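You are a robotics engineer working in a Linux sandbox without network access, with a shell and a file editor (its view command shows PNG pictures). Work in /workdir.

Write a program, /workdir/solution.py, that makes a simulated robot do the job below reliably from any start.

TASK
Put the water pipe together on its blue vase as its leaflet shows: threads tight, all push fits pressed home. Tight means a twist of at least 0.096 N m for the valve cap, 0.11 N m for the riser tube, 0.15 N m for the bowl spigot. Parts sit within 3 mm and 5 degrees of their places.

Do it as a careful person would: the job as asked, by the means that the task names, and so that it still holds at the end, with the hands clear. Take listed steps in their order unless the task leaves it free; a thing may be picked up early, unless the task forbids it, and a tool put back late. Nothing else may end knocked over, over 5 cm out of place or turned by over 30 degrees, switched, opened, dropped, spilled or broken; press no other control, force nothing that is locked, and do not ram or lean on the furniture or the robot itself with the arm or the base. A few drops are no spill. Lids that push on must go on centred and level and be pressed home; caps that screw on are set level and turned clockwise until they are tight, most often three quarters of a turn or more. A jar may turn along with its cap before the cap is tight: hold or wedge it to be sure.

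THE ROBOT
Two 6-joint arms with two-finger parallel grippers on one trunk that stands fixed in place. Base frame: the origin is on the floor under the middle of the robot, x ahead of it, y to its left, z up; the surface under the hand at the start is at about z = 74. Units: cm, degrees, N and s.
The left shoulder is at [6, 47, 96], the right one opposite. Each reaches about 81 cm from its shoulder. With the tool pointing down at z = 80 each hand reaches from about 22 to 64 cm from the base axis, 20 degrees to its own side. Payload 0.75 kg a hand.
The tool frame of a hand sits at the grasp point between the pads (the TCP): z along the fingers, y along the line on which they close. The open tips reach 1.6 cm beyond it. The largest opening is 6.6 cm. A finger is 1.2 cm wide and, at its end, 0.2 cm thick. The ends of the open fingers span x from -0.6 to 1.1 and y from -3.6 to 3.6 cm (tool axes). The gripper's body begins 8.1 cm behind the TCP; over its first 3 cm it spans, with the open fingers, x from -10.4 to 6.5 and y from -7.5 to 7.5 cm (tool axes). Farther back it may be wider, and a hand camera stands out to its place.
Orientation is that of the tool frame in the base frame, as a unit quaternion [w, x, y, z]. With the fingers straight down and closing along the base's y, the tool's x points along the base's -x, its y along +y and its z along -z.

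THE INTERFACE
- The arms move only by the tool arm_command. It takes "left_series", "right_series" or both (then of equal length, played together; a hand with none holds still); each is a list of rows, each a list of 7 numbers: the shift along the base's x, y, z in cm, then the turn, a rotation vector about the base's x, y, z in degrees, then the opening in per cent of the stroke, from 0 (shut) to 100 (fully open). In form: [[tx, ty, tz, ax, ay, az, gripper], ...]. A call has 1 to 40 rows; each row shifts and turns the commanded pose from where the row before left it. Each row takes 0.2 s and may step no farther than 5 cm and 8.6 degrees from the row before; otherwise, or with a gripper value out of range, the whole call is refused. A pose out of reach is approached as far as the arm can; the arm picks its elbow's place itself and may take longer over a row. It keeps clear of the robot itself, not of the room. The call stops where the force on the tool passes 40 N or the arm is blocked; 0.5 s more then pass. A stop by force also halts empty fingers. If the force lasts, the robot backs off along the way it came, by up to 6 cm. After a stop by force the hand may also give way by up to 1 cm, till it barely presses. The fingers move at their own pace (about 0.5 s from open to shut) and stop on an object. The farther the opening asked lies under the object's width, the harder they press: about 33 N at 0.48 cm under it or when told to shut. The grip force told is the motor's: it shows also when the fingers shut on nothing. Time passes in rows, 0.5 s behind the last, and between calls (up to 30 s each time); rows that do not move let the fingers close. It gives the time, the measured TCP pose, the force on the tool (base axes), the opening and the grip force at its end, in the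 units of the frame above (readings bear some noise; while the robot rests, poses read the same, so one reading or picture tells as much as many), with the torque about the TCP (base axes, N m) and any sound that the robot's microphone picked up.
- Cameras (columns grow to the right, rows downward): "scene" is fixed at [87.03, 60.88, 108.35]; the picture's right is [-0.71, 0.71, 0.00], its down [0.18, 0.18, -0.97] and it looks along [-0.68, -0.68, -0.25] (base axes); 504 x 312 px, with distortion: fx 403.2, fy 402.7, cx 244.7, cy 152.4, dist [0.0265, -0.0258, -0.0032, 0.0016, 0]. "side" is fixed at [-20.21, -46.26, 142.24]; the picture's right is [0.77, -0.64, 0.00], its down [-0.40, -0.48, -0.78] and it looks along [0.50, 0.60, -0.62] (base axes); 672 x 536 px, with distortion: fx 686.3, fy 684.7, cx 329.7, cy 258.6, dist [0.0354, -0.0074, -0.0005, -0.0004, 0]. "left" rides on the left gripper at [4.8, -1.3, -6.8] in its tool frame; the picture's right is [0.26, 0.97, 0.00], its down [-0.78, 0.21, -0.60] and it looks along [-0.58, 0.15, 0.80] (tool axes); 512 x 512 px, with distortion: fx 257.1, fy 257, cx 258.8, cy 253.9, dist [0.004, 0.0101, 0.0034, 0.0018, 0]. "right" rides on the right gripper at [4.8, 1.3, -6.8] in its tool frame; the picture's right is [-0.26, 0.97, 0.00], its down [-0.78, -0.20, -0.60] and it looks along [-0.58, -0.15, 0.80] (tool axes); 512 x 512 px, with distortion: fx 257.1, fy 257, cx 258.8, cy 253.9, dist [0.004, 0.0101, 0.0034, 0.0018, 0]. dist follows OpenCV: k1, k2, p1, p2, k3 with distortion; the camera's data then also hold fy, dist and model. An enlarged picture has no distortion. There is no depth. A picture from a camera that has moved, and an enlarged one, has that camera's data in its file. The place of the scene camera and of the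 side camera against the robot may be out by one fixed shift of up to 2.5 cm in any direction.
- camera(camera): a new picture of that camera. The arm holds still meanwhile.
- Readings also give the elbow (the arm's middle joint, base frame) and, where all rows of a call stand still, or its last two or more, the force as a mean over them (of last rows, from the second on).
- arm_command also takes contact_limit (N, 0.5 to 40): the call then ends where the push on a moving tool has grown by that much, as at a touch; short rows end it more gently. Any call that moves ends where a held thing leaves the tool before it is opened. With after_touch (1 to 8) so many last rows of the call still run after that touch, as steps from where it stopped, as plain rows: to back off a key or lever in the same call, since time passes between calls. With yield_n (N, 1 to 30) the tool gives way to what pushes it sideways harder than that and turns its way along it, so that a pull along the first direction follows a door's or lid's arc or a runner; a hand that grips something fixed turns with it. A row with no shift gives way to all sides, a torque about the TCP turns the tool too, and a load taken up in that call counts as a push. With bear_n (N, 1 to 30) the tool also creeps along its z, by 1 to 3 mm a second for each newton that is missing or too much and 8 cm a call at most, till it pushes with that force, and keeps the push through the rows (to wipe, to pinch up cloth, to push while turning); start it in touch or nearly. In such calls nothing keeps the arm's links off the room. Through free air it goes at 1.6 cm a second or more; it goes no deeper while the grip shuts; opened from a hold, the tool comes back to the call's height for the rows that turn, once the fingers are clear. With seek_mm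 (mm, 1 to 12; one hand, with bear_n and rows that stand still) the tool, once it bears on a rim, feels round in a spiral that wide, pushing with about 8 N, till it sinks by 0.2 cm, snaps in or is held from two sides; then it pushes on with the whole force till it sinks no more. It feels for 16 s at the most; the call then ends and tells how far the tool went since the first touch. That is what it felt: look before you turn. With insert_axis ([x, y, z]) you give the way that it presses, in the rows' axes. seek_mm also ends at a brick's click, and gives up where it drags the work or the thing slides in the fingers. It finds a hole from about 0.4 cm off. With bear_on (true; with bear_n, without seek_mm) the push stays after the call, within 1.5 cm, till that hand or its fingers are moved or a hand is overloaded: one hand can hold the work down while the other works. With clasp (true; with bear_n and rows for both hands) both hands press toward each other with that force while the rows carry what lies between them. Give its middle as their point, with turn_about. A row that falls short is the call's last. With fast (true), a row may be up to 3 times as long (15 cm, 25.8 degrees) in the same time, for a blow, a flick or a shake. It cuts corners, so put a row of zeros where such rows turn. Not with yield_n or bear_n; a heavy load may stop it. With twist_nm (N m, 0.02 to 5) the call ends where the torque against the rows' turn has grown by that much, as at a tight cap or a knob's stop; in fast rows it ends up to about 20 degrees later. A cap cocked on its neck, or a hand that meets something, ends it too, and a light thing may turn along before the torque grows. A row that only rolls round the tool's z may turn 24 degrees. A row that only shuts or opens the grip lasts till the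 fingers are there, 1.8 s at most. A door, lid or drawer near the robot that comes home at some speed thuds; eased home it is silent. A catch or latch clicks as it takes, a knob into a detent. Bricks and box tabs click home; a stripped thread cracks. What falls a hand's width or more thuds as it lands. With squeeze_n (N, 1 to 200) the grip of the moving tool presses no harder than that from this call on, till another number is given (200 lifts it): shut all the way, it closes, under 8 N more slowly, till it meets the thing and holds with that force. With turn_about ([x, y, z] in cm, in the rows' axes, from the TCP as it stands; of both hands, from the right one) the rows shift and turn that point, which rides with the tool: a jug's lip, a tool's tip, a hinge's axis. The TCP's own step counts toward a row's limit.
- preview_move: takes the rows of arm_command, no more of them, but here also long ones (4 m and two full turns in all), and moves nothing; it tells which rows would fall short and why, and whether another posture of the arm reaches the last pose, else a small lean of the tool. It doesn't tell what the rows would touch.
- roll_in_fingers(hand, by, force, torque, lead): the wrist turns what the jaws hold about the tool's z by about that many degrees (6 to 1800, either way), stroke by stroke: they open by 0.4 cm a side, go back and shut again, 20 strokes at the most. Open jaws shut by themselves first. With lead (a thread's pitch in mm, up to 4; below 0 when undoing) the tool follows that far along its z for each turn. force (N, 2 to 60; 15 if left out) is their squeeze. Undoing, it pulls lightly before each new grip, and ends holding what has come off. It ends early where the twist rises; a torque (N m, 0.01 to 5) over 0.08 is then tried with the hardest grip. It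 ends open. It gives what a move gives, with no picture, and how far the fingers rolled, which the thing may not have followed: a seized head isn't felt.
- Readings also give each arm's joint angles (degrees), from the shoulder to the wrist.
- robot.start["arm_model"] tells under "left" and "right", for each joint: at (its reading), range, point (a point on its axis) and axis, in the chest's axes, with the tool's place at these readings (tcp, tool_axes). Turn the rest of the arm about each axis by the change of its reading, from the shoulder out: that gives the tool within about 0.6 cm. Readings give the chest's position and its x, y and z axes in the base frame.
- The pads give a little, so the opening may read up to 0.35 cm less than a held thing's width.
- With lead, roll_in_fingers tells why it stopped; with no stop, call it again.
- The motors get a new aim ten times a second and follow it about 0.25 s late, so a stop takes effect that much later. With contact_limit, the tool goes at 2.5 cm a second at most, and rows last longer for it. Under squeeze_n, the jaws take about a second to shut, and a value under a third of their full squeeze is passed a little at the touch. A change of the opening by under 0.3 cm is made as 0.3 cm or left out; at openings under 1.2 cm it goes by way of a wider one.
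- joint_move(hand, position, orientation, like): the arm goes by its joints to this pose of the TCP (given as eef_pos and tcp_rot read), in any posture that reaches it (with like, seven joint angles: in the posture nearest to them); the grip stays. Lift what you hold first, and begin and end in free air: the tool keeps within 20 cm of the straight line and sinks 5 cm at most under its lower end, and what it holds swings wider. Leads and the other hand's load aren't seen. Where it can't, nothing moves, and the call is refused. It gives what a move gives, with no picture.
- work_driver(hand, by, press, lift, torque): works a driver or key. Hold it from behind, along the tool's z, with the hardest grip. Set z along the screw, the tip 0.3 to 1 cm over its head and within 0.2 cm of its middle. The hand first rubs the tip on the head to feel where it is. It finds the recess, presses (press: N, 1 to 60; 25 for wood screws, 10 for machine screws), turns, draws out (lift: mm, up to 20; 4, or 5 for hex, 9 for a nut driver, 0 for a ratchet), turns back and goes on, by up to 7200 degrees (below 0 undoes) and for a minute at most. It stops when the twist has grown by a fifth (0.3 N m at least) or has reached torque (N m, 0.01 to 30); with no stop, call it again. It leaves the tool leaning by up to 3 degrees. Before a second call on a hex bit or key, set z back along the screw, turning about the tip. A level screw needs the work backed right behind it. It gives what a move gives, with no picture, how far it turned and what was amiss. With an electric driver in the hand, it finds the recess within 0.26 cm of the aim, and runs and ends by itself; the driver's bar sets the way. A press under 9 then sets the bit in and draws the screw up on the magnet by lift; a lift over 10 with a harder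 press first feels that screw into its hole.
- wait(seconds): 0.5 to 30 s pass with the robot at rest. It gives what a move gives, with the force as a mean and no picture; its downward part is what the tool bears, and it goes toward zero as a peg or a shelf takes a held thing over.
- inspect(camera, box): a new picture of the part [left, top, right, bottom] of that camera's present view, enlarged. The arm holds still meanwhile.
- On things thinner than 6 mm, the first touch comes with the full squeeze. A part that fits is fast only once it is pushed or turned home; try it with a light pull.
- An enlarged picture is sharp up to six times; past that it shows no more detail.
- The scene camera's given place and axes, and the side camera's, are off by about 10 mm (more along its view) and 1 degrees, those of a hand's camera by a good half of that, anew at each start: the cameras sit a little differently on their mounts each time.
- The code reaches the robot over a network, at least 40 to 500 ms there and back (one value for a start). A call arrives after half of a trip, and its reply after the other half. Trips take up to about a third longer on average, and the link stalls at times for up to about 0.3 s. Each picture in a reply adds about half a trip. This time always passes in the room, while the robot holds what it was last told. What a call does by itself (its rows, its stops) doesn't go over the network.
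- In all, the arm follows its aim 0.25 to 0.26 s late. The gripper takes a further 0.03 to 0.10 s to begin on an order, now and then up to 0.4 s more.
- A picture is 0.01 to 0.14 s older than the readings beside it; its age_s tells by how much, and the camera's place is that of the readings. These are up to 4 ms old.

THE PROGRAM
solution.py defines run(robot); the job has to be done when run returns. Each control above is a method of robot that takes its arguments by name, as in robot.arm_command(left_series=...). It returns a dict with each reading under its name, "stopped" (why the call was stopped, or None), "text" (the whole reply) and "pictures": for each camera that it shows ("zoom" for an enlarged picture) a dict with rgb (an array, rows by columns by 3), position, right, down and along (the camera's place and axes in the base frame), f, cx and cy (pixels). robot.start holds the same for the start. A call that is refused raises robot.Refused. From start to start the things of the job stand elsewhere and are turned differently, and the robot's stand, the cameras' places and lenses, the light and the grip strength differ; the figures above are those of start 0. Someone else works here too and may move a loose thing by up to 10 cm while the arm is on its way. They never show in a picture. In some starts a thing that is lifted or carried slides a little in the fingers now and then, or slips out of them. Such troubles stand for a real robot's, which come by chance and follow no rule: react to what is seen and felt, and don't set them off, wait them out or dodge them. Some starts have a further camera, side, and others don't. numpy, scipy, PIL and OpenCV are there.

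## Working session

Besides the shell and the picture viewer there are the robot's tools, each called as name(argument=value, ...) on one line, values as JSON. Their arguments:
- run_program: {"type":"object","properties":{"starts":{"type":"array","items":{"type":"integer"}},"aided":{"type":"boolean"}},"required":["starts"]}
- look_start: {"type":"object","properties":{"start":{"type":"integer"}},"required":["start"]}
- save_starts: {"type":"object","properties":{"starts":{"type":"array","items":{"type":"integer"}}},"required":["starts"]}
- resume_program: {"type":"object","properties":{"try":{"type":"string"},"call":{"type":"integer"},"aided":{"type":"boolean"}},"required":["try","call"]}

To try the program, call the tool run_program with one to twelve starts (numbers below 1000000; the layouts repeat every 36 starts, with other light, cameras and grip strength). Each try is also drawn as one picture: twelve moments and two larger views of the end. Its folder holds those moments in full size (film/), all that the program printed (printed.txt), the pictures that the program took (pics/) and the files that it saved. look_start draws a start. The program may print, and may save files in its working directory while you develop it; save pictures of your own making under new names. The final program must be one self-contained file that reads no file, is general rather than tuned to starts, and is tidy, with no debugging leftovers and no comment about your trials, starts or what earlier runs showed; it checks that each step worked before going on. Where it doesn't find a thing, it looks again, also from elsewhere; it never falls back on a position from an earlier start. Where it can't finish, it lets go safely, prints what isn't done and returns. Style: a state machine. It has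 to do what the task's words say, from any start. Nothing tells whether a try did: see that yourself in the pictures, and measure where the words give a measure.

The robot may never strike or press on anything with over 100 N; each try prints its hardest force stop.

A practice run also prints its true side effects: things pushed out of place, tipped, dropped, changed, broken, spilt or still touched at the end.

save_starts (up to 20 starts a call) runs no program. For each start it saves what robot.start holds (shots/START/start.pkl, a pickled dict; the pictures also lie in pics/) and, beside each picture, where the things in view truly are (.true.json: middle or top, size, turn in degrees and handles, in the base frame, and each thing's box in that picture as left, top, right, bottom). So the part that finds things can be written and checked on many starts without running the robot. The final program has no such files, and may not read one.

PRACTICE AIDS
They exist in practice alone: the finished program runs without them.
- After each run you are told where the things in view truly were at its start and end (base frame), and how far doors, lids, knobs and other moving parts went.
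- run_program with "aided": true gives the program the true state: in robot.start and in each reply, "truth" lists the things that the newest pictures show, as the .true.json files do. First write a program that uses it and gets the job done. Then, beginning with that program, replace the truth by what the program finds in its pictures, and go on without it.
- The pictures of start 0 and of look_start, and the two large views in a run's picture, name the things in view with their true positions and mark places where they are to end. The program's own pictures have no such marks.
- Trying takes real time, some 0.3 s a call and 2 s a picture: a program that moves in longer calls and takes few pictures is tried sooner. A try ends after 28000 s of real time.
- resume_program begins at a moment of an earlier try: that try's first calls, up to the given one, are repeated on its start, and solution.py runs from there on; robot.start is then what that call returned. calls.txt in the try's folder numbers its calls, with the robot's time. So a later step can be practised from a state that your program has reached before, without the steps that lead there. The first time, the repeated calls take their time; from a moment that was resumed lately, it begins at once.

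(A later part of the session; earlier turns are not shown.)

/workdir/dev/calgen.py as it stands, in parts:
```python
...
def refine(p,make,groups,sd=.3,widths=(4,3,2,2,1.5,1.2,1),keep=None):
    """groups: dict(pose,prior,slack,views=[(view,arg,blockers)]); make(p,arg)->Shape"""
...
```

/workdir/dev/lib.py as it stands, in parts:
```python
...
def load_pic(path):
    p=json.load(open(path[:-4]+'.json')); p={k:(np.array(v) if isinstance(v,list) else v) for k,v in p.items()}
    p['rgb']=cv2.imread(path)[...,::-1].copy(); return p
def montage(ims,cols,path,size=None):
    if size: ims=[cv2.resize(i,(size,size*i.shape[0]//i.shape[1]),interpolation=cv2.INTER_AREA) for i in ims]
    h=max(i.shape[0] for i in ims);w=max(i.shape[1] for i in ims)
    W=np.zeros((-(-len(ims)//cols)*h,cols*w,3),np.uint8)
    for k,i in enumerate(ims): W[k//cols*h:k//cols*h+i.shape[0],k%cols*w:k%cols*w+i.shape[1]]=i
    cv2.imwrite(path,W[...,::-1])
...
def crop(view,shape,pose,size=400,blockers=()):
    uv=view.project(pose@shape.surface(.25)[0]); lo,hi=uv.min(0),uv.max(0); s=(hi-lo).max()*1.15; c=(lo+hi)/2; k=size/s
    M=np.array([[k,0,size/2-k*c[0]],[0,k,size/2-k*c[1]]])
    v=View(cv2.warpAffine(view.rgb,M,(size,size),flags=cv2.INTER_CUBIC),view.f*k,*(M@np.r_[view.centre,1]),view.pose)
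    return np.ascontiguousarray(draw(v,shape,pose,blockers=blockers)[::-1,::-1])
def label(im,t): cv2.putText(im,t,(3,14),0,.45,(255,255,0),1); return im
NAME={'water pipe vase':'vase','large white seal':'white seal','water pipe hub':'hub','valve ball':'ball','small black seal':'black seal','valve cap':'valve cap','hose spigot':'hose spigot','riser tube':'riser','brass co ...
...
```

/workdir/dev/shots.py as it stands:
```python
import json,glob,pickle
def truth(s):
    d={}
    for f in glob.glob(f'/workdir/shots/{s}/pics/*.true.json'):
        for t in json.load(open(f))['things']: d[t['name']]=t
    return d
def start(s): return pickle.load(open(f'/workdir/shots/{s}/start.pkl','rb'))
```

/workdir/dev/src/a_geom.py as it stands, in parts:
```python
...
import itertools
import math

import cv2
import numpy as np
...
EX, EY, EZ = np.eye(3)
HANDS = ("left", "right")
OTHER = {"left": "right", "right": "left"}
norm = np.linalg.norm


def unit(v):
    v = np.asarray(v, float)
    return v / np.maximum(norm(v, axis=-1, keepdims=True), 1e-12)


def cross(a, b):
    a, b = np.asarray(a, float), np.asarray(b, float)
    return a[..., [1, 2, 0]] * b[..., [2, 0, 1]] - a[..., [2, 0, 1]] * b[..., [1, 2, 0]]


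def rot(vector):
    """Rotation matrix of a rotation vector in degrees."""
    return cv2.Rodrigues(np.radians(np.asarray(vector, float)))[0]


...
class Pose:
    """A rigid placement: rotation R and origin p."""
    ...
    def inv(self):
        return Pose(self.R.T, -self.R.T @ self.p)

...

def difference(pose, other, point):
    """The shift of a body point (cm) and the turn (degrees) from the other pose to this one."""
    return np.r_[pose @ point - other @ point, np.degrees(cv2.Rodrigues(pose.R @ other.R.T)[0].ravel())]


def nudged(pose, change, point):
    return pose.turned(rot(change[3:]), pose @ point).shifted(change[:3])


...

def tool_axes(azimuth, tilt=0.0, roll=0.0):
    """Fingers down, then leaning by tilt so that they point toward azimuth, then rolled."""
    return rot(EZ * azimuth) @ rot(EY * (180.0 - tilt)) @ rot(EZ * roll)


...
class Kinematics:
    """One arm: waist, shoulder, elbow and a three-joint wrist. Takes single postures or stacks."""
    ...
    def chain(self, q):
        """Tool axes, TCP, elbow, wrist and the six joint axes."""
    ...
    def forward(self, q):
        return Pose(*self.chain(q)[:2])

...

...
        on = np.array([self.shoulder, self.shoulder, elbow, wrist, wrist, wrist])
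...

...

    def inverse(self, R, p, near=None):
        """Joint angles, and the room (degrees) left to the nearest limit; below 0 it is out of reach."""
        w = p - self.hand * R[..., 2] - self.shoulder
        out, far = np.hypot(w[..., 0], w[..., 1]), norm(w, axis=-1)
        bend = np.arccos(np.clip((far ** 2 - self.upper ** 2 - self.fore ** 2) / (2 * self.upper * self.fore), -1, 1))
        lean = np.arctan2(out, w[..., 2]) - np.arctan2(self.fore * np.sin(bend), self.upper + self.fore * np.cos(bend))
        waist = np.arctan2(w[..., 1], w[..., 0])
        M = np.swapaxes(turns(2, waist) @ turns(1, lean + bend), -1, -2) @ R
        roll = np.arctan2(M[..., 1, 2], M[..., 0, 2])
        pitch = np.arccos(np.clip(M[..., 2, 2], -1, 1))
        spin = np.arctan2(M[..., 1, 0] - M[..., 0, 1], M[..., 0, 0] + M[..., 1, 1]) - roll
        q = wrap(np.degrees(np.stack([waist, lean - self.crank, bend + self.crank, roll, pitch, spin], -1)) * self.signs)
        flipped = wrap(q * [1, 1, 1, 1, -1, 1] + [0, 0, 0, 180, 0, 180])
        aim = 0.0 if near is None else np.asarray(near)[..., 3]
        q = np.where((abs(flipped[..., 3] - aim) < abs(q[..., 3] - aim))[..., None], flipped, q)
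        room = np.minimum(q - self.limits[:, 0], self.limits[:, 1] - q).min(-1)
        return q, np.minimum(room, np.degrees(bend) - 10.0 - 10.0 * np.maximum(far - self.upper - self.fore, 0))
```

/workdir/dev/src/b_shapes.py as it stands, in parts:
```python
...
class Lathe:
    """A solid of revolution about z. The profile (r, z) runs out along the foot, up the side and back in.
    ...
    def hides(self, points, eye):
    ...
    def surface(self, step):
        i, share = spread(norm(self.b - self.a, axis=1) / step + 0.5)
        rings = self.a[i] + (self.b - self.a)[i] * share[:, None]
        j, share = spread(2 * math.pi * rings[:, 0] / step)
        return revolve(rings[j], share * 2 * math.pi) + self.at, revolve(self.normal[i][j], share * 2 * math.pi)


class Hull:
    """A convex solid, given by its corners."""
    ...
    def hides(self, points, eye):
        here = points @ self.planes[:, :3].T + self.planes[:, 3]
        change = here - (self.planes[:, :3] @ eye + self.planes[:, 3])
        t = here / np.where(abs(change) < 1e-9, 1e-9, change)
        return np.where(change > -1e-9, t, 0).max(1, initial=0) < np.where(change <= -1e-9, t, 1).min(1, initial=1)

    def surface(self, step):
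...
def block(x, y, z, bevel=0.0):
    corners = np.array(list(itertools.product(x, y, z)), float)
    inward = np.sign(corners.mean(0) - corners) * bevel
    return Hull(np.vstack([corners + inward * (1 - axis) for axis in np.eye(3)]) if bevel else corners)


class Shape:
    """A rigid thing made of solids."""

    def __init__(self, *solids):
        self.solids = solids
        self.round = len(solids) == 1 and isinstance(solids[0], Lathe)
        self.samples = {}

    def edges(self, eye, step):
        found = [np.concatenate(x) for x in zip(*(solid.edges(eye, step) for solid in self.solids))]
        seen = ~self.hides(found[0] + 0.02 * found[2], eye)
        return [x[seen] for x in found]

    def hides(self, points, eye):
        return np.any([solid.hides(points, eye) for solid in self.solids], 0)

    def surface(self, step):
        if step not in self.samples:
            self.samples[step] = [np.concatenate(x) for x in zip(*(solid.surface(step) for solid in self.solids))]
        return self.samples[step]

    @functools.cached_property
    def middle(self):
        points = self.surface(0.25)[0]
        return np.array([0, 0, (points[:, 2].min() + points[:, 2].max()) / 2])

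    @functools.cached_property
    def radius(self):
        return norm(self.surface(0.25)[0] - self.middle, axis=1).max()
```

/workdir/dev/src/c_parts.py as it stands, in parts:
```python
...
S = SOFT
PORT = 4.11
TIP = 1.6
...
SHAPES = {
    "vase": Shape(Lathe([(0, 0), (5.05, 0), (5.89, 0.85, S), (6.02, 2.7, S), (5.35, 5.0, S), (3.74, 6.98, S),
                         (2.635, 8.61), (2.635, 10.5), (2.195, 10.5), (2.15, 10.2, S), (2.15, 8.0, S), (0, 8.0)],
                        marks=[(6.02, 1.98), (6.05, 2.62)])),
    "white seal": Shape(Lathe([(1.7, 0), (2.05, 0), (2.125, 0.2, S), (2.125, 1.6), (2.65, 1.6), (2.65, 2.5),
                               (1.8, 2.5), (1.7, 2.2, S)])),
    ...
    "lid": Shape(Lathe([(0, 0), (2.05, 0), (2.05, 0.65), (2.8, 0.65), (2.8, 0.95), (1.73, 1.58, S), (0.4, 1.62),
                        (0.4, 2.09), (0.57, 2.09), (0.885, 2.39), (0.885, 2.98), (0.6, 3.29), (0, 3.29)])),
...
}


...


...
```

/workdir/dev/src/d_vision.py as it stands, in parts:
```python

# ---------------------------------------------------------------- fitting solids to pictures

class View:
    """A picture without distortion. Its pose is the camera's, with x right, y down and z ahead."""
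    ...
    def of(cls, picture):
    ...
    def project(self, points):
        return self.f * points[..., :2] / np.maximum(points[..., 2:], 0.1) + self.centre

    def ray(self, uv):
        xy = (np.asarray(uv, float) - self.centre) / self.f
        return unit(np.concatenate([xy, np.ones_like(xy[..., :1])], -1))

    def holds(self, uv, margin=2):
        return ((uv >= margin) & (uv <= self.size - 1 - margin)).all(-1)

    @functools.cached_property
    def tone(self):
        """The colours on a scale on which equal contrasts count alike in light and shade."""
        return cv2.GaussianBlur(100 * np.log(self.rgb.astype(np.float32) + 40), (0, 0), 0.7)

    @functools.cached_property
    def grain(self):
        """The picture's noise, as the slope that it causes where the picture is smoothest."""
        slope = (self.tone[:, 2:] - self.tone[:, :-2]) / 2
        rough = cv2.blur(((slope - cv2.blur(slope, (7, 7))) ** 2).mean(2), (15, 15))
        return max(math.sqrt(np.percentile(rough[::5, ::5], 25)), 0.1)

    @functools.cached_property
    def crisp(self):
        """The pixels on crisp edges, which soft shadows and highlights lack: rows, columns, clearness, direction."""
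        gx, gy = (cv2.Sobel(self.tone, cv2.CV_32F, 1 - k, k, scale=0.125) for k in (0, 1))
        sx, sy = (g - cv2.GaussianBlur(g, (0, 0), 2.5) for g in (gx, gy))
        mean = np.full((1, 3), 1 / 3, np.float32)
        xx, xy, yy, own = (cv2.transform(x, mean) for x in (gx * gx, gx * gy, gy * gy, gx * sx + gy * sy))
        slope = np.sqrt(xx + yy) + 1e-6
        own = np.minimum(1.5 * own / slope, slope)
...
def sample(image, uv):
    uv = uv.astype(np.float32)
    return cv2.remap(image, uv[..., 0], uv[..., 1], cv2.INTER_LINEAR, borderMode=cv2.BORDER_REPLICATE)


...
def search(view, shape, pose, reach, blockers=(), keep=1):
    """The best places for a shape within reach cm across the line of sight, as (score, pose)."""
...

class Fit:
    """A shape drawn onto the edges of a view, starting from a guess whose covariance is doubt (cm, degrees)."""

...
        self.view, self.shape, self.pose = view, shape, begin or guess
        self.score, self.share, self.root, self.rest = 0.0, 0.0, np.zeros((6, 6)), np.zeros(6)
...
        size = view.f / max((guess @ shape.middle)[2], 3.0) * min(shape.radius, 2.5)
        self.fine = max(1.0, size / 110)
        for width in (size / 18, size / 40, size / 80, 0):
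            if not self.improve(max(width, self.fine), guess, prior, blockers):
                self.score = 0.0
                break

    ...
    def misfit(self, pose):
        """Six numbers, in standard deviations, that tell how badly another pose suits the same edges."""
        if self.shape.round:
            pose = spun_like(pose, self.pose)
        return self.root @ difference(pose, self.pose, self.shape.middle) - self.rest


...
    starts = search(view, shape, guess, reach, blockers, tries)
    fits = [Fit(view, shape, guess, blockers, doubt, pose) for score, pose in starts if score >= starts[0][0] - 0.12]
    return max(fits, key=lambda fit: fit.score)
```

```bash
cd /workdir/dev
python3 - <<'E'
s=open('src/c_parts.py').read()
s=s[:s.index('RACK = ')]
s=s.replace('''(0.6, 3.29), (0, 3.29)])),
}''','''(0.6, 3.29), (0, 3.29)])),
    "rack": Shape(block((-2.6, 2.6), (-8.5, 8.5), (0, 0.8)), block((2.6, 5.7), (-2.0, 2.0), (0, 0.8)),
                  block((5.5, 10.5), (-2.5, 2.5), (0, 8.7)), Lathe([(0, 0.8), (0.65, 0.8), (0.65, 2.35), (0, 2.35)])),
    "block": Shape(block((-2.0, 2.0), (-2.0, 2.0), (0, 1.8))),
}


@functools.lru_cache(40)
def fingers(width):
    """The fingers at this opening, in the tool's frame: their wedge-shaped ends, and their roots."""
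    tip = [(x, y, TIP) for x in (-0.16, 0.82) for y in (0, 0.155)]
    waist = [(-1.85, 0.46, -3.07), (-1.95, 2.22, -3.07), (1.74, 0.51, -3.07), (1.74, 2.24, -3.07)]
    root = [(x, y, z) for x, z in [(-1.9, -2.9), (1.75, -2.9), (2.4, -3.9), (2.7, -4.7), (-2.7, -5.3), (2.1, -7.3),
                                   (-2.1, -7.3)] for y in (0.25 - 0.07 * z, 2.5 if z < -3 else 2.2)]
    return [Shape(*(Hull([(x, side * (width / 2 + y), z) for x, y, z in corners], crease=179) for side in (1, -1)))
            for corners in (tip + waist, root)]


RAIL = block((-2.4, 2.4), (-7.5, 7.5), (-9.7, -7.3))
HAND = Shape(RAIL, block((-3.2, 2.6), (-3, 3), (-22, -9.7)), block((-10.4, -3.2), (-2.2, 2.2), (-14.2, -10)),
             block((2.4, 6.5), (-2.3, 2.3), (-8.8, -6.3)))''').replace("PORT = 4.11","PORT = 4.11\nTIP = 1.6\nTABLE = 74.0")
open('src/c_parts.py','w').write(s)
s=open('src/d_vision.py').read()
s=s.replace('''starting from a guess that is trusted to slack (cm, degrees)."""

    def __init__(self, view, shape, guess, blockers=(), slack=(1.0, 6.0), begin=None):''','''starting from a guess whose covariance is doubt (cm, degrees)."""

    def __init__(self, view, shape, guess, blockers, doubt, begin=None):''').replace("prior = np.diag(np.repeat(slack, 3) ** -2.0)","prior = np.linalg.inv(doubt)")
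s=s.replace("def find(view, shape, guess, reach, blockers=(), slack=(1.0, 6.0), tries=2):","def find(view, shape, guess, reach, blockers, doubt, tries=2):").replace("Fit(view, shape, guess, blockers, slack, pose)","Fit(view, shape, guess, blockers, doubt, pose)")
open('src/d_vision.py','w').write(s)
E
cat > src/e_belief.py <<'E'


# ---------------------------------------------------------------- where things are believed to be

def variances(shift, turn):
    return np.diag(np.r_[np.broadcast_to(shift, 3), np.broadcast_to(turn, 3)] ** 2.0)


def twice(R):
    return np.kron(np.eye(2), R)


class Belief:
    """The joint uncertainty of the arms' errors and of every thing's pose: an extended Kalman filter."""

    def __init__(self):
        self.doubt, self.members = np.zeros((0, 0)), []

    def enrol(self, member, doubt):
        index = slice(len(self.doubt), len(self.doubt) + len(doubt))
        self.doubt = np.pad(self.doubt, (0, len(doubt)))
        self.members.append(member)
        self.loosen(index, doubt)
        return index

    def loosen(self, index, doubt, keep=1.0):
        self.doubt[index] *= keep
        self.doubt[:, index] *= keep
        self.doubt[index, index] += doubt

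    def surprise(self, slopes, miss, noise):
        return float(miss @ np.linalg.solve(slopes @ self.doubt @ slopes.T + noise, miss))

    def learn(self, slopes, miss, noise):
        link = slopes @ self.doubt
        gain = np.linalg.solve(link @ slopes.T + noise, link).T
        self.doubt -= gain @ link
        self.doubt = (self.doubt + self.doubt.T) / 2
        change = gain @ miss
        for member in self.members:
            member.correct(change[member.index])


class Frame:
    """An uncertain pose that rides on a parent frame, or on the room."""

    def __init__(self, belief, parent, local, doubt, pivot=np.zeros(3)):
        self.belief, self.parent, self.local, self.pivot = belief, parent, local, pivot
        self.index = belief.enrol(self, doubt)

    @property
    def pose(self):
        return self.parent.pose @ self.local if self.parent else self.local

    def correct(self, change):
        self.local = nudged(self.local, change, self.pivot)

    def slopes(self, point):
        """How a point on this frame shifts, and how the frame turns, with each unknown."""
        slopes = self.parent.slopes(point) if self.parent else np.zeros((6, len(self.belief.doubt)))
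        axes = self.parent.pose.R if self.parent else np.eye(3)
        own = twice(axes)
        own[:3, 3:] = np.radians(cross(axes.T, point - self.pose @ self.pivot)).T
        slopes[:, self.index] += own
        return slopes

    def put(self, pose, doubt, parent=None):
        self.parent, self.local = parent, parent.pose.inv @ pose if parent else pose
        self.loosen(doubt, keep=0.0)

    def loosen(self, doubt, keep=1.0):
        self.belief.loosen(self.index, doubt, keep)


class Thing(Frame):
    def __init__(self, belief, name):
        self.name, self.shape = name, SHAPES[name]
        self.known, self.sightings = False, []
        super().__init__(belief, None, Pose(), variances(5, 20), self.shape.middle)

    @property
    def middle(self):
        return self.pose @ self.pivot

    def rides_on(self, frame):
        return self is frame or self.parent is frame or isinstance(self.parent, Thing) and self.parent.rides_on(frame)


class Tool:
    """The frame of an arm's fingers as it truly lies, from the motors' angles and the errors learnt so far.

    The errors are the base's place and, for each joint, a zero offset, a sag per N m and a play that
    changes with posture.
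    """

    OFFSET = np.array([1.2, 1.2, 1.2, 2.5, 2.5, 2.5])
    SAG = np.array([0.0, 0.12, 0.25, 0.6, 0.6, 0.0])
    PLAY = np.array([0.05, 0.05, 0.06, 0.12, 0.12, 0.15])

    def __init__(self, belief, model, motors, mount):
        self.belief, self.model, self.mount = belief, model, mount
        self.base = Frame(belief, None, Pose(), variances([1.0, 1.0, 0.4], [0.5, 0.5, 0.05]), model.shoulder)
        self.errors = np.zeros((3, 6))
        self.index = belief.enrol(self, np.diag(np.r_[self.OFFSET, self.SAG, self.PLAY] ** 2))
        self.camera = Frame(belief, self, mount, variances(0.45, 0.4))
        self.motors = motors
        self.follow(motors)

    def follow(self, motors):
        keep = math.exp(-norm((motors - self.motors) * [1, 1, 1, 0.5, 0.5, 0.2]) / 25)
        self.motors, self.load = motors, self.model.weights(motors)
        self.shake(keep)

    def shake(self, keep):
        self.errors[2] *= keep
        self.belief.loosen(slice(self.index.stop - 6, self.index.stop), np.diag(self.PLAY ** 2 * (1 - keep ** 2)), keep)
        self.correct(np.zeros(18))

    def correct(self, change):
        self.errors += change.reshape(3, 6)
        self.q = self.motors + self.errors[0] + self.errors[1] * self.load + self.errors[2]
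        self.pose = self.base.local @ self.model.forward(self.q)

    def motors_for(self, q):
        return q - self.errors[0] - self.errors[1] * self.model.weights(q - self.errors[0]) - self.errors[2]

    def jacobian(self, q, point):
        return twice(self.base.local.R) @ self.model.jacobian(q, self.base.local.inv @ point)

    def slopes(self, point):
        slopes, joints = self.base.slopes(point), self.jacobian(self.q, point)
        slopes[:, self.index] = np.hstack([joints, joints * self.load, joints])
        return slopes

    def solve(self, R, p, near=None):
        return self.model.inverse(self.base.local.R.T @ R, self.base.local.inv @ p, near)

    def at(self, q):
        return self.base.local @ self.model.forward(q)
E
python3 - <<'E'
s=open('/workdir/dev/src/a_geom.py').read()
s=s.replace('''    def inverse(self, R, p, near=None):''','''    def weights(self, q):
        """About the torque (N m) that the arm's own weight puts on each joint."""
        R, tcp, elbow, wrist, axes = self.chain(q)
        middles = np.array([(self.shoulder + elbow) / 2, (elbow + wrist) / 2, tcp + R @ [-1.2, 0, -12]])
        masses = np.array([[0.8, 0.7, 0.9]] * 2 + [[0, 0.7, 0.9]] + [[0, 0, 0.9]] * 3)
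        on = np.array([self.shoulder, self.shoulder, elbow, wrist, wrist, wrist])
        return 0.098 * (cross(masses @ middles - masses.sum(1)[:, None] * on, -EZ) * axes).sum(1)

    def refined(self, q, doubt, pose, precision):
        """Joint angles known to within doubt, sharpened by a reading of the tool's pose (cm, degrees)."""
        weight = np.repeat(precision, 3) ** -2.0
        J = self.jacobian(q)
        miss = difference(pose, self.forward(q), np.zeros(3))
        return q + np.linalg.solve(J.T * weight @ J + np.eye(6) / doubt ** 2, J.T @ (weight * miss))

    def inverse(self, R, p, near=None):''')
v=open('/workdir/dev/src/d_vision.py').read()
blk=v[v.index('def difference('):v.index('class Fit:')]
v=v.replace(blk,''); s=s.replace('def tool_axes(',blk+'def tool_axes(')
open('/workdir/dev/src/a_geom.py','w').write(s); open('/workdir/dev/src/d_vision.py','w').write(v)
E
sed -n '/def true_pose/,/^def data/p' calshape.py
```

```text
def true_pose(t,shape):
    R=rot(EZ*t['yaw'])
    if t['tilt']>45:
        return [Pose(Q,t['centre']-Q@shape.middle) for a in range(0,360,10) for Q in [rot(EZ*a)@rot(EX*t['tilt'])@rot(EZ*s) for s in ((0,) if shape.round else (0,180))]]
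    return [Pose(R,t['centre']-R@shape.middle)]
def data(n):
```

```bash
cd /workdir/dev; python3 - <<'E'
v=open('src/d_vision.py').read()
v=v[:v.index('def find(')]+'''def find(view, shape, guess, blockers, doubt):
    """The best fit of a shape anywhere that the doubt about the guess allows."""
    middle = guess @ shape.middle
    sight, deviation = unit(middle), np.sqrt(np.diag(doubt))
    unlike = math.hypot(math.sqrt(sight @ doubt[:3, :3] @ sight) / norm(middle), math.radians(deviation[3:].max()))
    count = int(min((unlike * max(shape.radius, 2.5) / 0.09) ** 2, 24))
    changes = np.random.default_rng(0).multivariate_normal(np.zeros(6), 1.5 * doubt, count)
    changes[:, :3] = np.outer(changes[:, :3] @ sight, sight)
    starts = sorted((found for change in [np.zeros(6), *changes] for found in search(
        view, shape, nudged(guess, change, shape.middle), 3 * deviation[:3].max(), blockers, 2)), key=first, reverse=True)
    fits = [Fit(view, shape, guess, blockers, doubt, pose) for score, pose in starts[:3] if score >= starts[0][0] - 0.1]
    return max(fits, key=lambda fit: fit.score)
'''
open('src/d_vision.py','w').write(v)
s=open('src/a_geom.py').read()
s=s.replace("import math\n","import math\nimport operator\n").replace("norm = np.linalg.norm\n","norm = np.linalg.norm\nfirst = operator.itemgetter(0)\n")
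open('src/a_geom.py','w').write(s)
E
cat > src/f_arm.py <<'E'


# ---------------------------------------------------------------- moving an arm

class Trouble(Exception):
    """A step did not work out; the message tells what was seen or felt."""


class Arm:
    """Drives one arm to true postures, allowing for its sag and for the friction in its joints."""

    STROKE = 6.6

    def __init__(self, robot, belief, hand):
        self.robot, self.hand = robot, hand
        self.model = Kinematics(robot.start, hand)
        motors = self.read(robot.start)
        mount = self.model.forward(motors).inv @ View.of(robot.start["pictures"][hand]).pose
        self.tool = Tool(belief, self.model, motors, mount)
        self.aim, self.opening, self.held = motors, self.width, None

    def read(self, reply):
        self.reply = reply
        self.width, self.force = reply[self.hand + "_width"], np.array(reply[self.hand + "_force"])
        self.torque = np.array(reply[self.hand + "_wrist_torque"])
        axes = Rotation.from_quat(np.roll(reply[self.hand + "_tcp_rot"], -1)).as_matrix()
        motors = np.array(reply[self.hand + "_joint angles"])[Kinematics.MOVING]
        return self.model.refined(motors, 0.03, Pose(axes, reply[self.hand + "_eef_pos"]), (0.02, 0.06))

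    def picture(self, box=None):
        if box is None:
            view = View.of(self.robot.camera(camera=self.hand)["pictures"][self.hand])
        else:
            view = View.of(self.robot.inspect(camera=self.hand, box=box)["pictures"]["zoom"])
        self.tool.follow(self.model.refined(self.tool.motors, 0.2, view.pose @ self.tool.mount.inv, (0.01, 0.03)))
        return view
E
cat > src/g_sight.py <<'E'


# ---------------------------------------------------------------- learning from pictures

class Shot:
    """A picture from a hand's camera, to be used before that arm moves on."""

    def __init__(self, world, arm, box=None):
        self.world, self.arm, self.camera = world, arm, arm.tool.camera
        self.view = arm.picture(box)

    def blockers(self, *unless):
        inward = self.camera.pose.inv
        return [(shape, inward @ pose) for shape, pose in self.world.solids() if shape not in unless]

    def slopes(self, frame, shape):
        point = frame.pose @ shape.middle
        return twice(self.camera.pose.R.T) @ (frame.slopes(point) - self.camera.slopes(point))

    def match(self, frame, shape):
        slopes = self.slopes(frame, shape)
        doubt = 2 * slopes @ self.world.belief.doubt @ slopes.T + variances([0.06, 0.06, 0.15], 1.0)
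        return find(self.view, shape, self.camera.pose.inv @ frame.pose, self.blockers(shape), doubt)

    def absorb(self, frame, fit, limit=35.0):
        """Corrects the belief by a fit, unless the two are too much at odds."""
        middle = fit.pose @ fit.shape.middle
        flaw = variances(0.015, min(1.0, 2.0 / fit.shape.radius))
        flaw[:3, :3] += np.outer(middle, middle) * (0.012 / min(fit.shape.radius, 4.0)) ** 2
        for coarseness in (30.0, 1.0):
            slopes = fit.root @ self.slopes(frame, fit.shape)
            miss = -fit.misfit(self.camera.pose.inv @ frame.pose)
            noise = coarseness * (np.eye(6) + fit.root @ flaw @ fit.root.T)
            if coarseness > 1:
                fit.surprise = self.world.belief.surprise(slopes, miss, noise / 15)
                if fit.surprise > limit:
                    return False
            self.world.belief.learn(slopes, miss, noise)
        return True


class World:
    def __init__(self, robot):
        self.belief = Belief()
        self.arms = [Arm(robot, self.belief, hand) for hand in HANDS]
        self.things = {name: Thing(self.belief, name) for name in SHAPES}

    def known(self):
        return [thing for thing in self.things.values() if thing.known]

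    def solids(self):
        hands = [(shape, arm.tool.pose) for arm in self.arms for shape in fingers(round(arm.width, 2))]
        return hands + [(thing.shape, thing.pose) for thing in self.known()]

    def pin(self, thing, pose, shift, turn, limit=20.0):
        """Learns that a thing has a pose, along those of the room's axes for which the deviation is small."""
        slopes, noise = thing.slopes(thing.middle), variances(shift, turn)
        miss = difference(pose, thing.pose, thing.pivot)
        if self.belief.surprise(slopes, miss, noise) < limit:
            self.belief.learn(slopes, miss, noise)
E
cat > fake.py <<'E'
from lib import *
import shots
STARTS=[0,2,3,7,8,10,12,20,27,28,29,34]
class Fake:
    def __init__(s,n):
        s.start=shots.start(n); D=pickle.load(open(f'../runs/014_start{n}/survey.pkl','rb')); F=sorted(glob.glob(f'../runs/014_start{n}/pics/*zoom.png'))
        s.D=[(*d,f) for d,f in zip(D,F)]; s.T={NAME[k]:v for k,v in shots.truth(n).items() if k in NAME}; s.count=0
    def goto(s,arm,i,k=None):
        s.here=[d for d in s.D if d[0]==arm.hand and d[1]==i]; s.pano=None
        if k is not None: s.here=s.here[k:k+1]
        arm.tool.follow(arm.read(s.here[-1][3]))
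    def park(s,arm): arm.tool.follow(np.array([10,-25,105,0,100,0.]))
    def inspect(s,camera,box):
        s.count+=1
        for d in s.here:
            if d[2]==list(box): return {'pictures':{'zoom':load_pic(d[4])}}
        if s.pano is None:
            t=[load_pic(d[4]) for d in s.here[-8:]]; s.pano=dict(t[0],rgb=np.vstack([np.hstack([x['rgb'] for x in t[i:i+4]]) for i in (0,4)]))
        p=dict(s.pano); k=128/(box[2]-box[0]); M=np.array([[k,0,-k*4*box[0]],[0,k,-k*4*box[1]]])
        p['rgb']=cv2.warpAffine(p['rgb'],M,(512,512),flags=cv2.INTER_LANCZOS4,borderMode=cv2.BORDER_REFLECT); p['f']*=k; p['cx'],p['cy']=M@[p['cx'],p['cy'],1]
        return {'pictures':{'zoom':p}}
E
cat > t_ekf.py <<'E'
from fake import *
OUT=[];COL={}
for n in map(int,sys.argv[1:]):
    R=Fake(n); W=World(R); t0=time.time()
    for a in W.arms: R.park(a)
    for k,t in R.T.items():
        if t['tilt']<2: th=W.things[k]; Q=rot(EZ*t['yaw']); th.put(Pose(Q,np.array(t['centre'])-th.pivot),variances([1,1,.03],[.2,.2,3])); th.known=True
    b=np.array(R.T['ball']['centre'])*[1,1,0]+[0,0,74]
    for k,d in (('rack',0),('block',[-13.3,-14.5,0])): W.things[k].put(Pose(p=b+d),variances([1,1,.03],[.2,.2,2])); W.things[k].known=True
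    S={}
    for a in W.arms[::-1]:
        for k in (0,1):
            R.goto(a,0,k); sh=Shot(W,a,[120,120,400,400]); f=sh.match(a.tool,fingers(round(a.width,2))[0]); ok=sh.absorb(a.tool,f); S.setdefault('fing',[]).append((round(f.score,2),round(f.surprise)))
        for i in (1,2,3,4,5,0):
            R.goto(a,i); full=View.of(R.start['pictures'][a.hand])
            for th in sorted(W.known(),key=lambda t:(t.name in('rack','block'),-t.shape.radius)):
                uv=full.project(a.tool.camera.pose.inv@th.pose@th.shape.surface(.5)[0]); lo,hi=uv.min(0),uv.max(0)
                if lo.min()<0 or hi[0]>512 or hi[1]>256: continue
                s=int(np.clip((hi-lo).max()/2+15,64,128)); u,v=np.clip((lo+hi)/2,s,[512-s,256-s]).astype(int)
                sh=Shot(W,a,[u-s,v-s,u+s,v+s]); f=sh.match(th,th.shape)
                if f.share<.6: continue
                if th.name in('rack','block'): OUT.append((n,a.hand,i,th.name,sh.view.rgb,sh.view.f,sh.view.centre,vars(f.pose),vars(sh.camera.pose.inv@th.pose),f.share,f.score)); continue
                f.surprise=-1
                if f.score>.35: sh.absorb(th,f)
                S.setdefault(th.name,[]).append((round(f.score,2),round(f.surprise)))
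        R.park(a)
    K=[k for k in S if k in R.T]; A=np.array([W.things[k].middle for k in K]); B=np.array([R.T[k]['centre'] for k in K])
    a,b=A-A.mean(0),B-B.mean(0); yaw=math.degrees(math.atan2(cross(a,b)[:,2].sum(),(a*b)[:,:2].sum())); e=a@rot(EZ*yaw).T-b
    print(n,'t',round(time.time()-t0),'gauge',(A-B).mean(0),round(yaw,1),'err',e.std(0),abs(e).max(0))
    if len(sys.argv)<3: print(S)
pickle.dump(OUT,open('rackviews.pkl','wb'))
E
python3 t_ekf.py 12; python3 t_ekf.py 0 2 3 7 8 20 27 34
```

```text
12 t 7 gauge [ 0.05 -0.06 -0.  ] 0.2 err [0.07 0.1  0.03] [0.13 0.21 0.06]
{'fing': [(0.92, 4), (0.92, 1), (0.88, 3), (0.85, 0)], 'dish': [(0.71, 1), (0.64, 16)], 'bead': [(0.65, 2), (0.68, 3), (0.67, 2)], 'valve cap': [(0.69, 1), (0.66, 31), (0.64, 7)], 'head': [(0.42, 1), (0.76, 6)], 'collar': [(0.71, 0), (0.6, 29), (0.67, 0), (0.56, 16), (0.84, 0), (0.81, 4)], 'bowl spigot': [(0.65, 1), (0.76, 3), (0.74, 1), (0.61, 37)], 'black seal': [(0.78, 1), (0.78, 4), (0.78, 2), (0.75, 2), (0.78, 2)], 'vase': [(0.56, 5)], 'lid': [(0.66, 9), (0.53, 5), (0.72, 5)], 'orange seal': [(0.73, 1), (0.77, 1), (0.73, 7), (0.75, 1)], 'ball': [(0.84, 1), (0.81, 6)], 'white seal': [(0.75, 1)]}
0 t 8 gauge [0.02 0.03 0.  ] -0.5 err [0.1  0.09 0.04] [0.17 0.18 0.09]
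2 t 7 gauge [0.07 0.03 0.  ] -0.2 err [0.07 0.05 0.03] [0.14 0.13 0.06]
3 t 6 gauge [ 0.09  0.03 -0.  ] 0.1 err [0.06 0.12 0.02] [0.11 0.19 0.04]
7 t 8 gauge [ 0.16 -0.03  0.  ] 0.7 err [0.09 0.11 0.06] [0.16 0.29 0.15]
8 t 7 gauge [ 0.13 -0.05  0.  ] 0.7 err [0.09 0.08 0.05] [0.18 0.2  0.14]
20 t 8 gauge [-0.03  0.01 -0.  ] -0.1 err [0.15 0.1  0.02] [0.36 0.26 0.03]
27 t 7 gauge [ 0.05 -0.11 -0.  ] -0.1 err [0.19 0.23 0.01] [0.52 0.73 0.03]
34 t 7 gauge [ 0.1  -0.03 -0.  ] -0.1 err [0.06 0.07 0.03] [0.14 0.17 0.06]
```

```bash
cd /workdir/dev
cat > calrack.py <<'E'
from calgen import *
O=pickle.load(open('rackviews.pkl','rb'))
def rack(p,_=0): return Shape(block((-p['a'],p['a']),(-p['b'],p['b']),(0,p['h'])),block((p['a'],p['c']-p['s']),(-p['w'],p['w']),(0,p['h2'])),block((p['c']-p['s'],p['c']+p['s']),(-p['s'],p['s']),(0,p['H'])),Lathe([(0,p['H']-.1),(p['R'],p['H']-.1),(p['R'],p['H']),(0,p['H'])],(p['c'],0)),Lathe([(0,.8),(p['r'],.8),(p['r'],p['z']),(0,p['z'])]),*(Lathe([(0,.8),(p['pr'],.8),(p['pr'],p['pz']),(0,p['pz'])],(0,y*p['py'])) for y in(1,-1)))
def blk(p,_=0): return Shape(block((-p['a'],p['a']),(-p['a'],p['a']),(0,p['h'])),Lathe([(0,p['h']-.1),(p['r'],p['h']-.1),(p['r'],p['h']),(0,p['h'])]))
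ims=[]
for name,make,p in (('rack',rack,dict(a=2.5,b=8.5,h=.8,c=8,s=2.5,w=2,h2=.8,H=8.7,R=1.8,r=.65,z=2.35,pr=.35,pz=1.8,py=6)),('block',blk,dict(a=2.1,h=1.8,r=.55))):
    GR=[]
    for o in O:
        if o[3]!=name or o[9]<.7 or len(GR)>=12: continue
        v=View(o[4],o[5],*o[6],Pose()); P=Pose(**o[8]); f=find(v,make(p),P,[],variances([1.2,1.2,.5],1.5))
        if f.score>.25: GR.append(dict(pose=f.pose,prior=Pose(P.R,f.pose.p*(P.p@P.axis)/(f.pose.p@P.axis)),slack=(.15,.5),views=[(v,0,[])]))
    print(name,len(GR)); p=refine(p,make,GR,widths=(8,6,4,3,2,1.5,1.2))
    for g in GR[:4]:
        v=g['views'][0][0]; ims.append(label(crop(v,make(p),g['pose'],400),'%.2f'%Fit(v,make(p),g['pose'],[],variances(.3,2)).score))
montage(ims,4,'../pics/m2.png')
E
python3 calrack.py | grep -v inlier
```

```text
rack 11
a=2.463, b=8.481, h=0.715, c=8.089, s=2.411, w=2.386, h2=0.686, H=8.760, R=1.758, r=0.672, z=2.780, pr=0.299, pz=1.874, py=6.269
block 12
a=1.997, h=1.969, r=0.539
```

View /workdir/pics/m2.png

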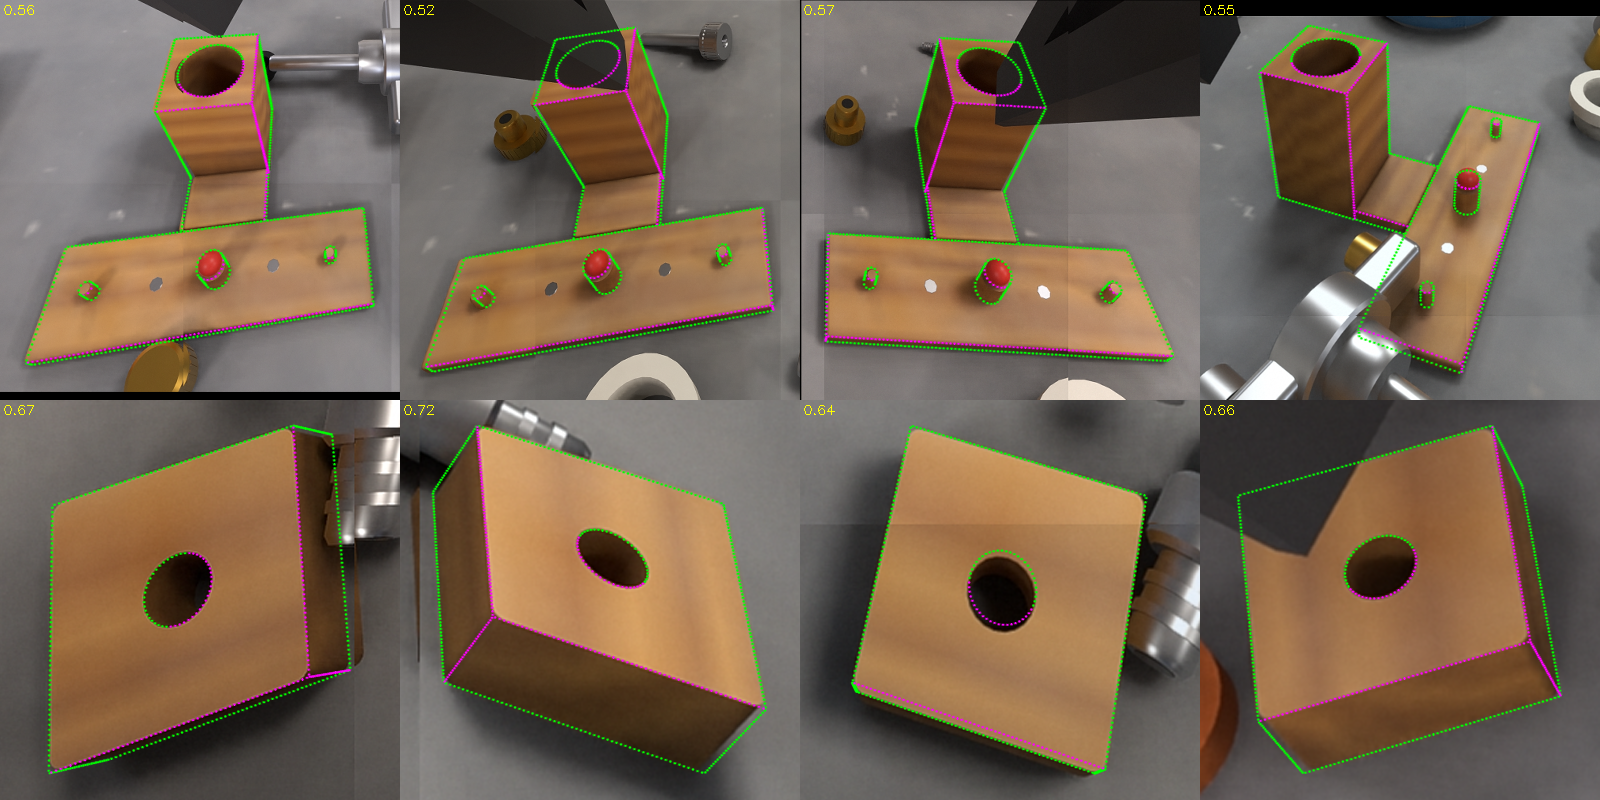

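```bash
cd /workdir/dev; wc -l src/*.py
```

```text
  197 src/a_geom.py
  157 src/b_shapes.py
   61 src/c_parts.py
  226 src/d_vision.py
  139 src/e_belief.py
   36 src/f_arm.py
   60 src/g_sight.py
  876 total
```

```bash
cd /workdir/dev; python3 - <<'E'
s=open('src/c_parts.py').read()
a=s.index('    "rack":'); b=s.index('}\n\n\n@functools')
s=s[:a]+'''    "rack": Shape(block((-2.48, 2.48), (-8.5, 8.5), (0, 0.7)), block((2.48, 5.65), (-2.4, 2.4), (0, 0.7)),
                  block((5.65, 10.47), (-2.41, 2.41), (0, 8.75)), peg(1.76, (8.65, 8.75), (8.06, 0)),
                  peg(0.6, (0.7, 2.3)), peg(0.3, (0.7, 1.88), (0, 6.27)), peg(0.3, (0.7, 1.88), (0, -6.27))),
    "block": Shape(block((-2.0, 2.0), (-2.0, 2.0), (0, 2.0)), peg(0.55, (1.9, 2.0))),
'''+s[b:]
open('src/c_parts.py','w').write(s)
s=open('src/b_shapes.py').read()
s=s.replace('class Shape:','''def peg(radius, z, at=(0, 0)):
    return Lathe([(0, z[0]), (radius, z[0]), (radius, z[1]), (0, z[1])], at)


class Shape:''').replace('''    @functools.cached_property
    def middle(self):''','''    def facing(self, eye):
        """Points on the side that an eye sees."""
        points, normals = self.surface(max(0.25, round(self.radius / 9, 1)))
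        points = (points + 0.02 * normals)[(unit(eye - points) * normals).sum(1) > 0.3]
        return points[~self.hides(points, eye)]

    @functools.cached_property
    def middle(self):''')
open('src/b_shapes.py','w').write(s)
v=open('src/d_vision.py').read()
v=v.replace('''    @functools.cached_property
    def grain(self):''','''    @functools.cached_property
    def colour(self):
        """Hue (degrees), saturation and brightness, balanced so that the grey table is neutral and of brightness 1."""
        rgb = cv2.GaussianBlur(self.rgb.astype(np.float32) + 2, (0, 0), 1.0)
        some = rgb[::4, ::4].reshape(-1, 3)
        grey = some[(some.min(1) > 0.8 * some.max(1)) & (some[:, 1] > 0.45 * np.percentile(some[:, 1], 85))]
        table = np.median(grey, 0) if len(grey) > 0.03 * len(some) else np.full(3, 120, np.float32)
        hsv = cv2.cvtColor(rgb / table, cv2.COLOR_RGB2HSV)
        hsv[..., 0] = (hsv[..., 0] + 60) % 360 - 60
        return hsv

    @functools.cached_property
    def grain(self):''')
open('src/d_vision.py','w').write(v)
t=open('t_ekf.py').read()
t=t.replace("                if th.name in('rack','block'): OUT","                if f.score>.45: COL.setdefault(th.name,[]).append(np.percentile(sample(sh.view.colour,sh.view.project(f.pose@th.shape.facing(f.pose.inv.p))[None])[0],[25,50,75],axis=0))\n                if 0: OUT")
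t=t.replace("pickle.dump(OUT,open('rackviews.pkl','wb'))","for k,c in COL.items():\n    c=np.array(c); print(k,len(c),*[np.array([np.percentile(c[:,0,j],10),*np.percentile(c[:,1,j],[3,50,97]),np.percentile(c[:,2,j],90)]) for j in range(3)])")
open('t_ekf.py','w').write(t)
E
python3 t_ekf.py 0 2 3 7 8 10 12 20 27 28 29 34
```

```text
0 t 8 gauge [ 0.07  0.17 -0.  ] -1.2 err [0.97 1.84 0.05] [2.95 5.78 0.09]
2 t 7 gauge [0.08 0.04 0.01] -0.2 err [0.06 0.07 0.03] [0.13 0.14 0.06]
3 t 7 gauge [0.1  0.01 0.01] 0.2 err [0.06 0.07 0.02] [0.11 0.1  0.04]
7 t 8 gauge [ 0.17 -0.06 -0.01] 0.7 err [0.11 0.14 0.04] [0.25 0.27 0.1 ]
8 t 6 gauge [ 0.11 -0.05  0.01] 0.7 err [0.08 0.08 0.05] [0.16 0.21 0.14]
10 t 6 gauge [0.05 0.01 0.  ] 0.2 err [0.07 0.05 0.04] [0.16 0.11 0.09]
12 t 6 gauge [ 0.04 -0.04  0.  ] 0.1 err [0.07 0.06 0.03] [0.12 0.11 0.07]
20 t 7 gauge [ 0.    0.01 -0.  ] -0.1 err [0.15 0.1  0.02] [0.33 0.27 0.04]
27 t 6 gauge [ 0.09 -0.09  0.  ] 0.3 err [0.04 0.11 0.03] [0.09 0.27 0.07]
28 t 7 gauge [ 0.08  0.09 -0.01] -0.9 err [0.05 0.1  0.04] [0.1  0.16 0.09]
29 t 6 gauge [0.01 0.04 0.01] 0.2 err [0.05 0.06 0.03] [0.1  0.09 0.07]
34 t 8 gauge [ 0.11 -0.02  0.  ] -0.1 err [0.07 0.07 0.03] [0.15 0.15 0.06]
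dish 23 [ 24.53  32.4  106.14 220.89 225.51] [0.01 0.01 0.02 0.06 0.05] [0.56 0.77 1.03 1.25 1.39]
head 26 [14.32 14.97 15.49 16.13 16.87] [0.64 0.65 0.66 0.68 0.7 ] [0.65 0.85 0.99 1.21 1.52]
bowl spigot 41 [34.69 36.83 38.44 40.72 46.1 ] [0.25 0.54 0.68 0.73 0.79] [0.51 0.63 0.74 1.54 1.7 ]
orange seal 43 [19.68 20.61 21.11 21.67 23.02] [0.68 0.73 0.75 0.78 0.81] [0.59 0.73 1.1  1.52 1.68]
vase 23 [203.38 205.85 207.59 208.68 210.21] [0.26 0.44 0.56 0.65 0.74] [0.6  0.7  0.85 1.01 1.13]
bead 43 [137.64 140.   142.22 144.05 144.76] [0.22 0.41 0.52 0.6  0.68] [0.48 0.57 0.82 0.95 1.07]
lid 29 [ 20.43  28.82  56.08 209.47 219.45] [0.01 0.02 0.03 0.06 0.08] [0.55 0.7  0.92 1.09 1.58]
block 47 [27.62 29.04 29.85 30.59 31.39] [0.45 0.45 0.51 0.56 0.62] [0.5  0.63 1.38 1.61 1.67]
collar 48 [36.9  37.85 39.47 40.42 42.68] [0.31 0.41 0.66 0.69 0.71] [0.63 0.66 0.74 0.82 1.13]
valve cap 41 [ 37.62  38.18  39.28  43.93 166.24] [0.08 0.39 0.66 0.7  0.73] [0.63 0.72 0.86 1.72 1.83]
ball 40 [3.15 3.48 4.04 4.84 8.02] [0.69 0.73 0.75 0.77 0.8 ] [0.98 1.19 1.43 1.75 1.87]
white seal 32 [33.4  38.11 41.76 47.43 72.81] [0.06 0.07 0.09 0.11 0.13] [0.49 0.75 1.28 1.94 2.04]
rack 14 [26.11 27.57 28.25 29.05 30.34] [0.14 0.37 0.5  0.58 0.67] [0.39 0.67 0.92 1.11 1.32]
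black seal 37 [-34.32 -25.9   18.25 236.29 257.92] [0.01 0.02 0.03 0.04 0.06] [0.15 0.2  0.29 0.37 0.38]
hub 1 [ 24.96  32.56  32.56  32.56 217.37] [0.01 0.02 0.02 0.02 0.21] [0.81 0.96 0.96 0.96 1.25]
```

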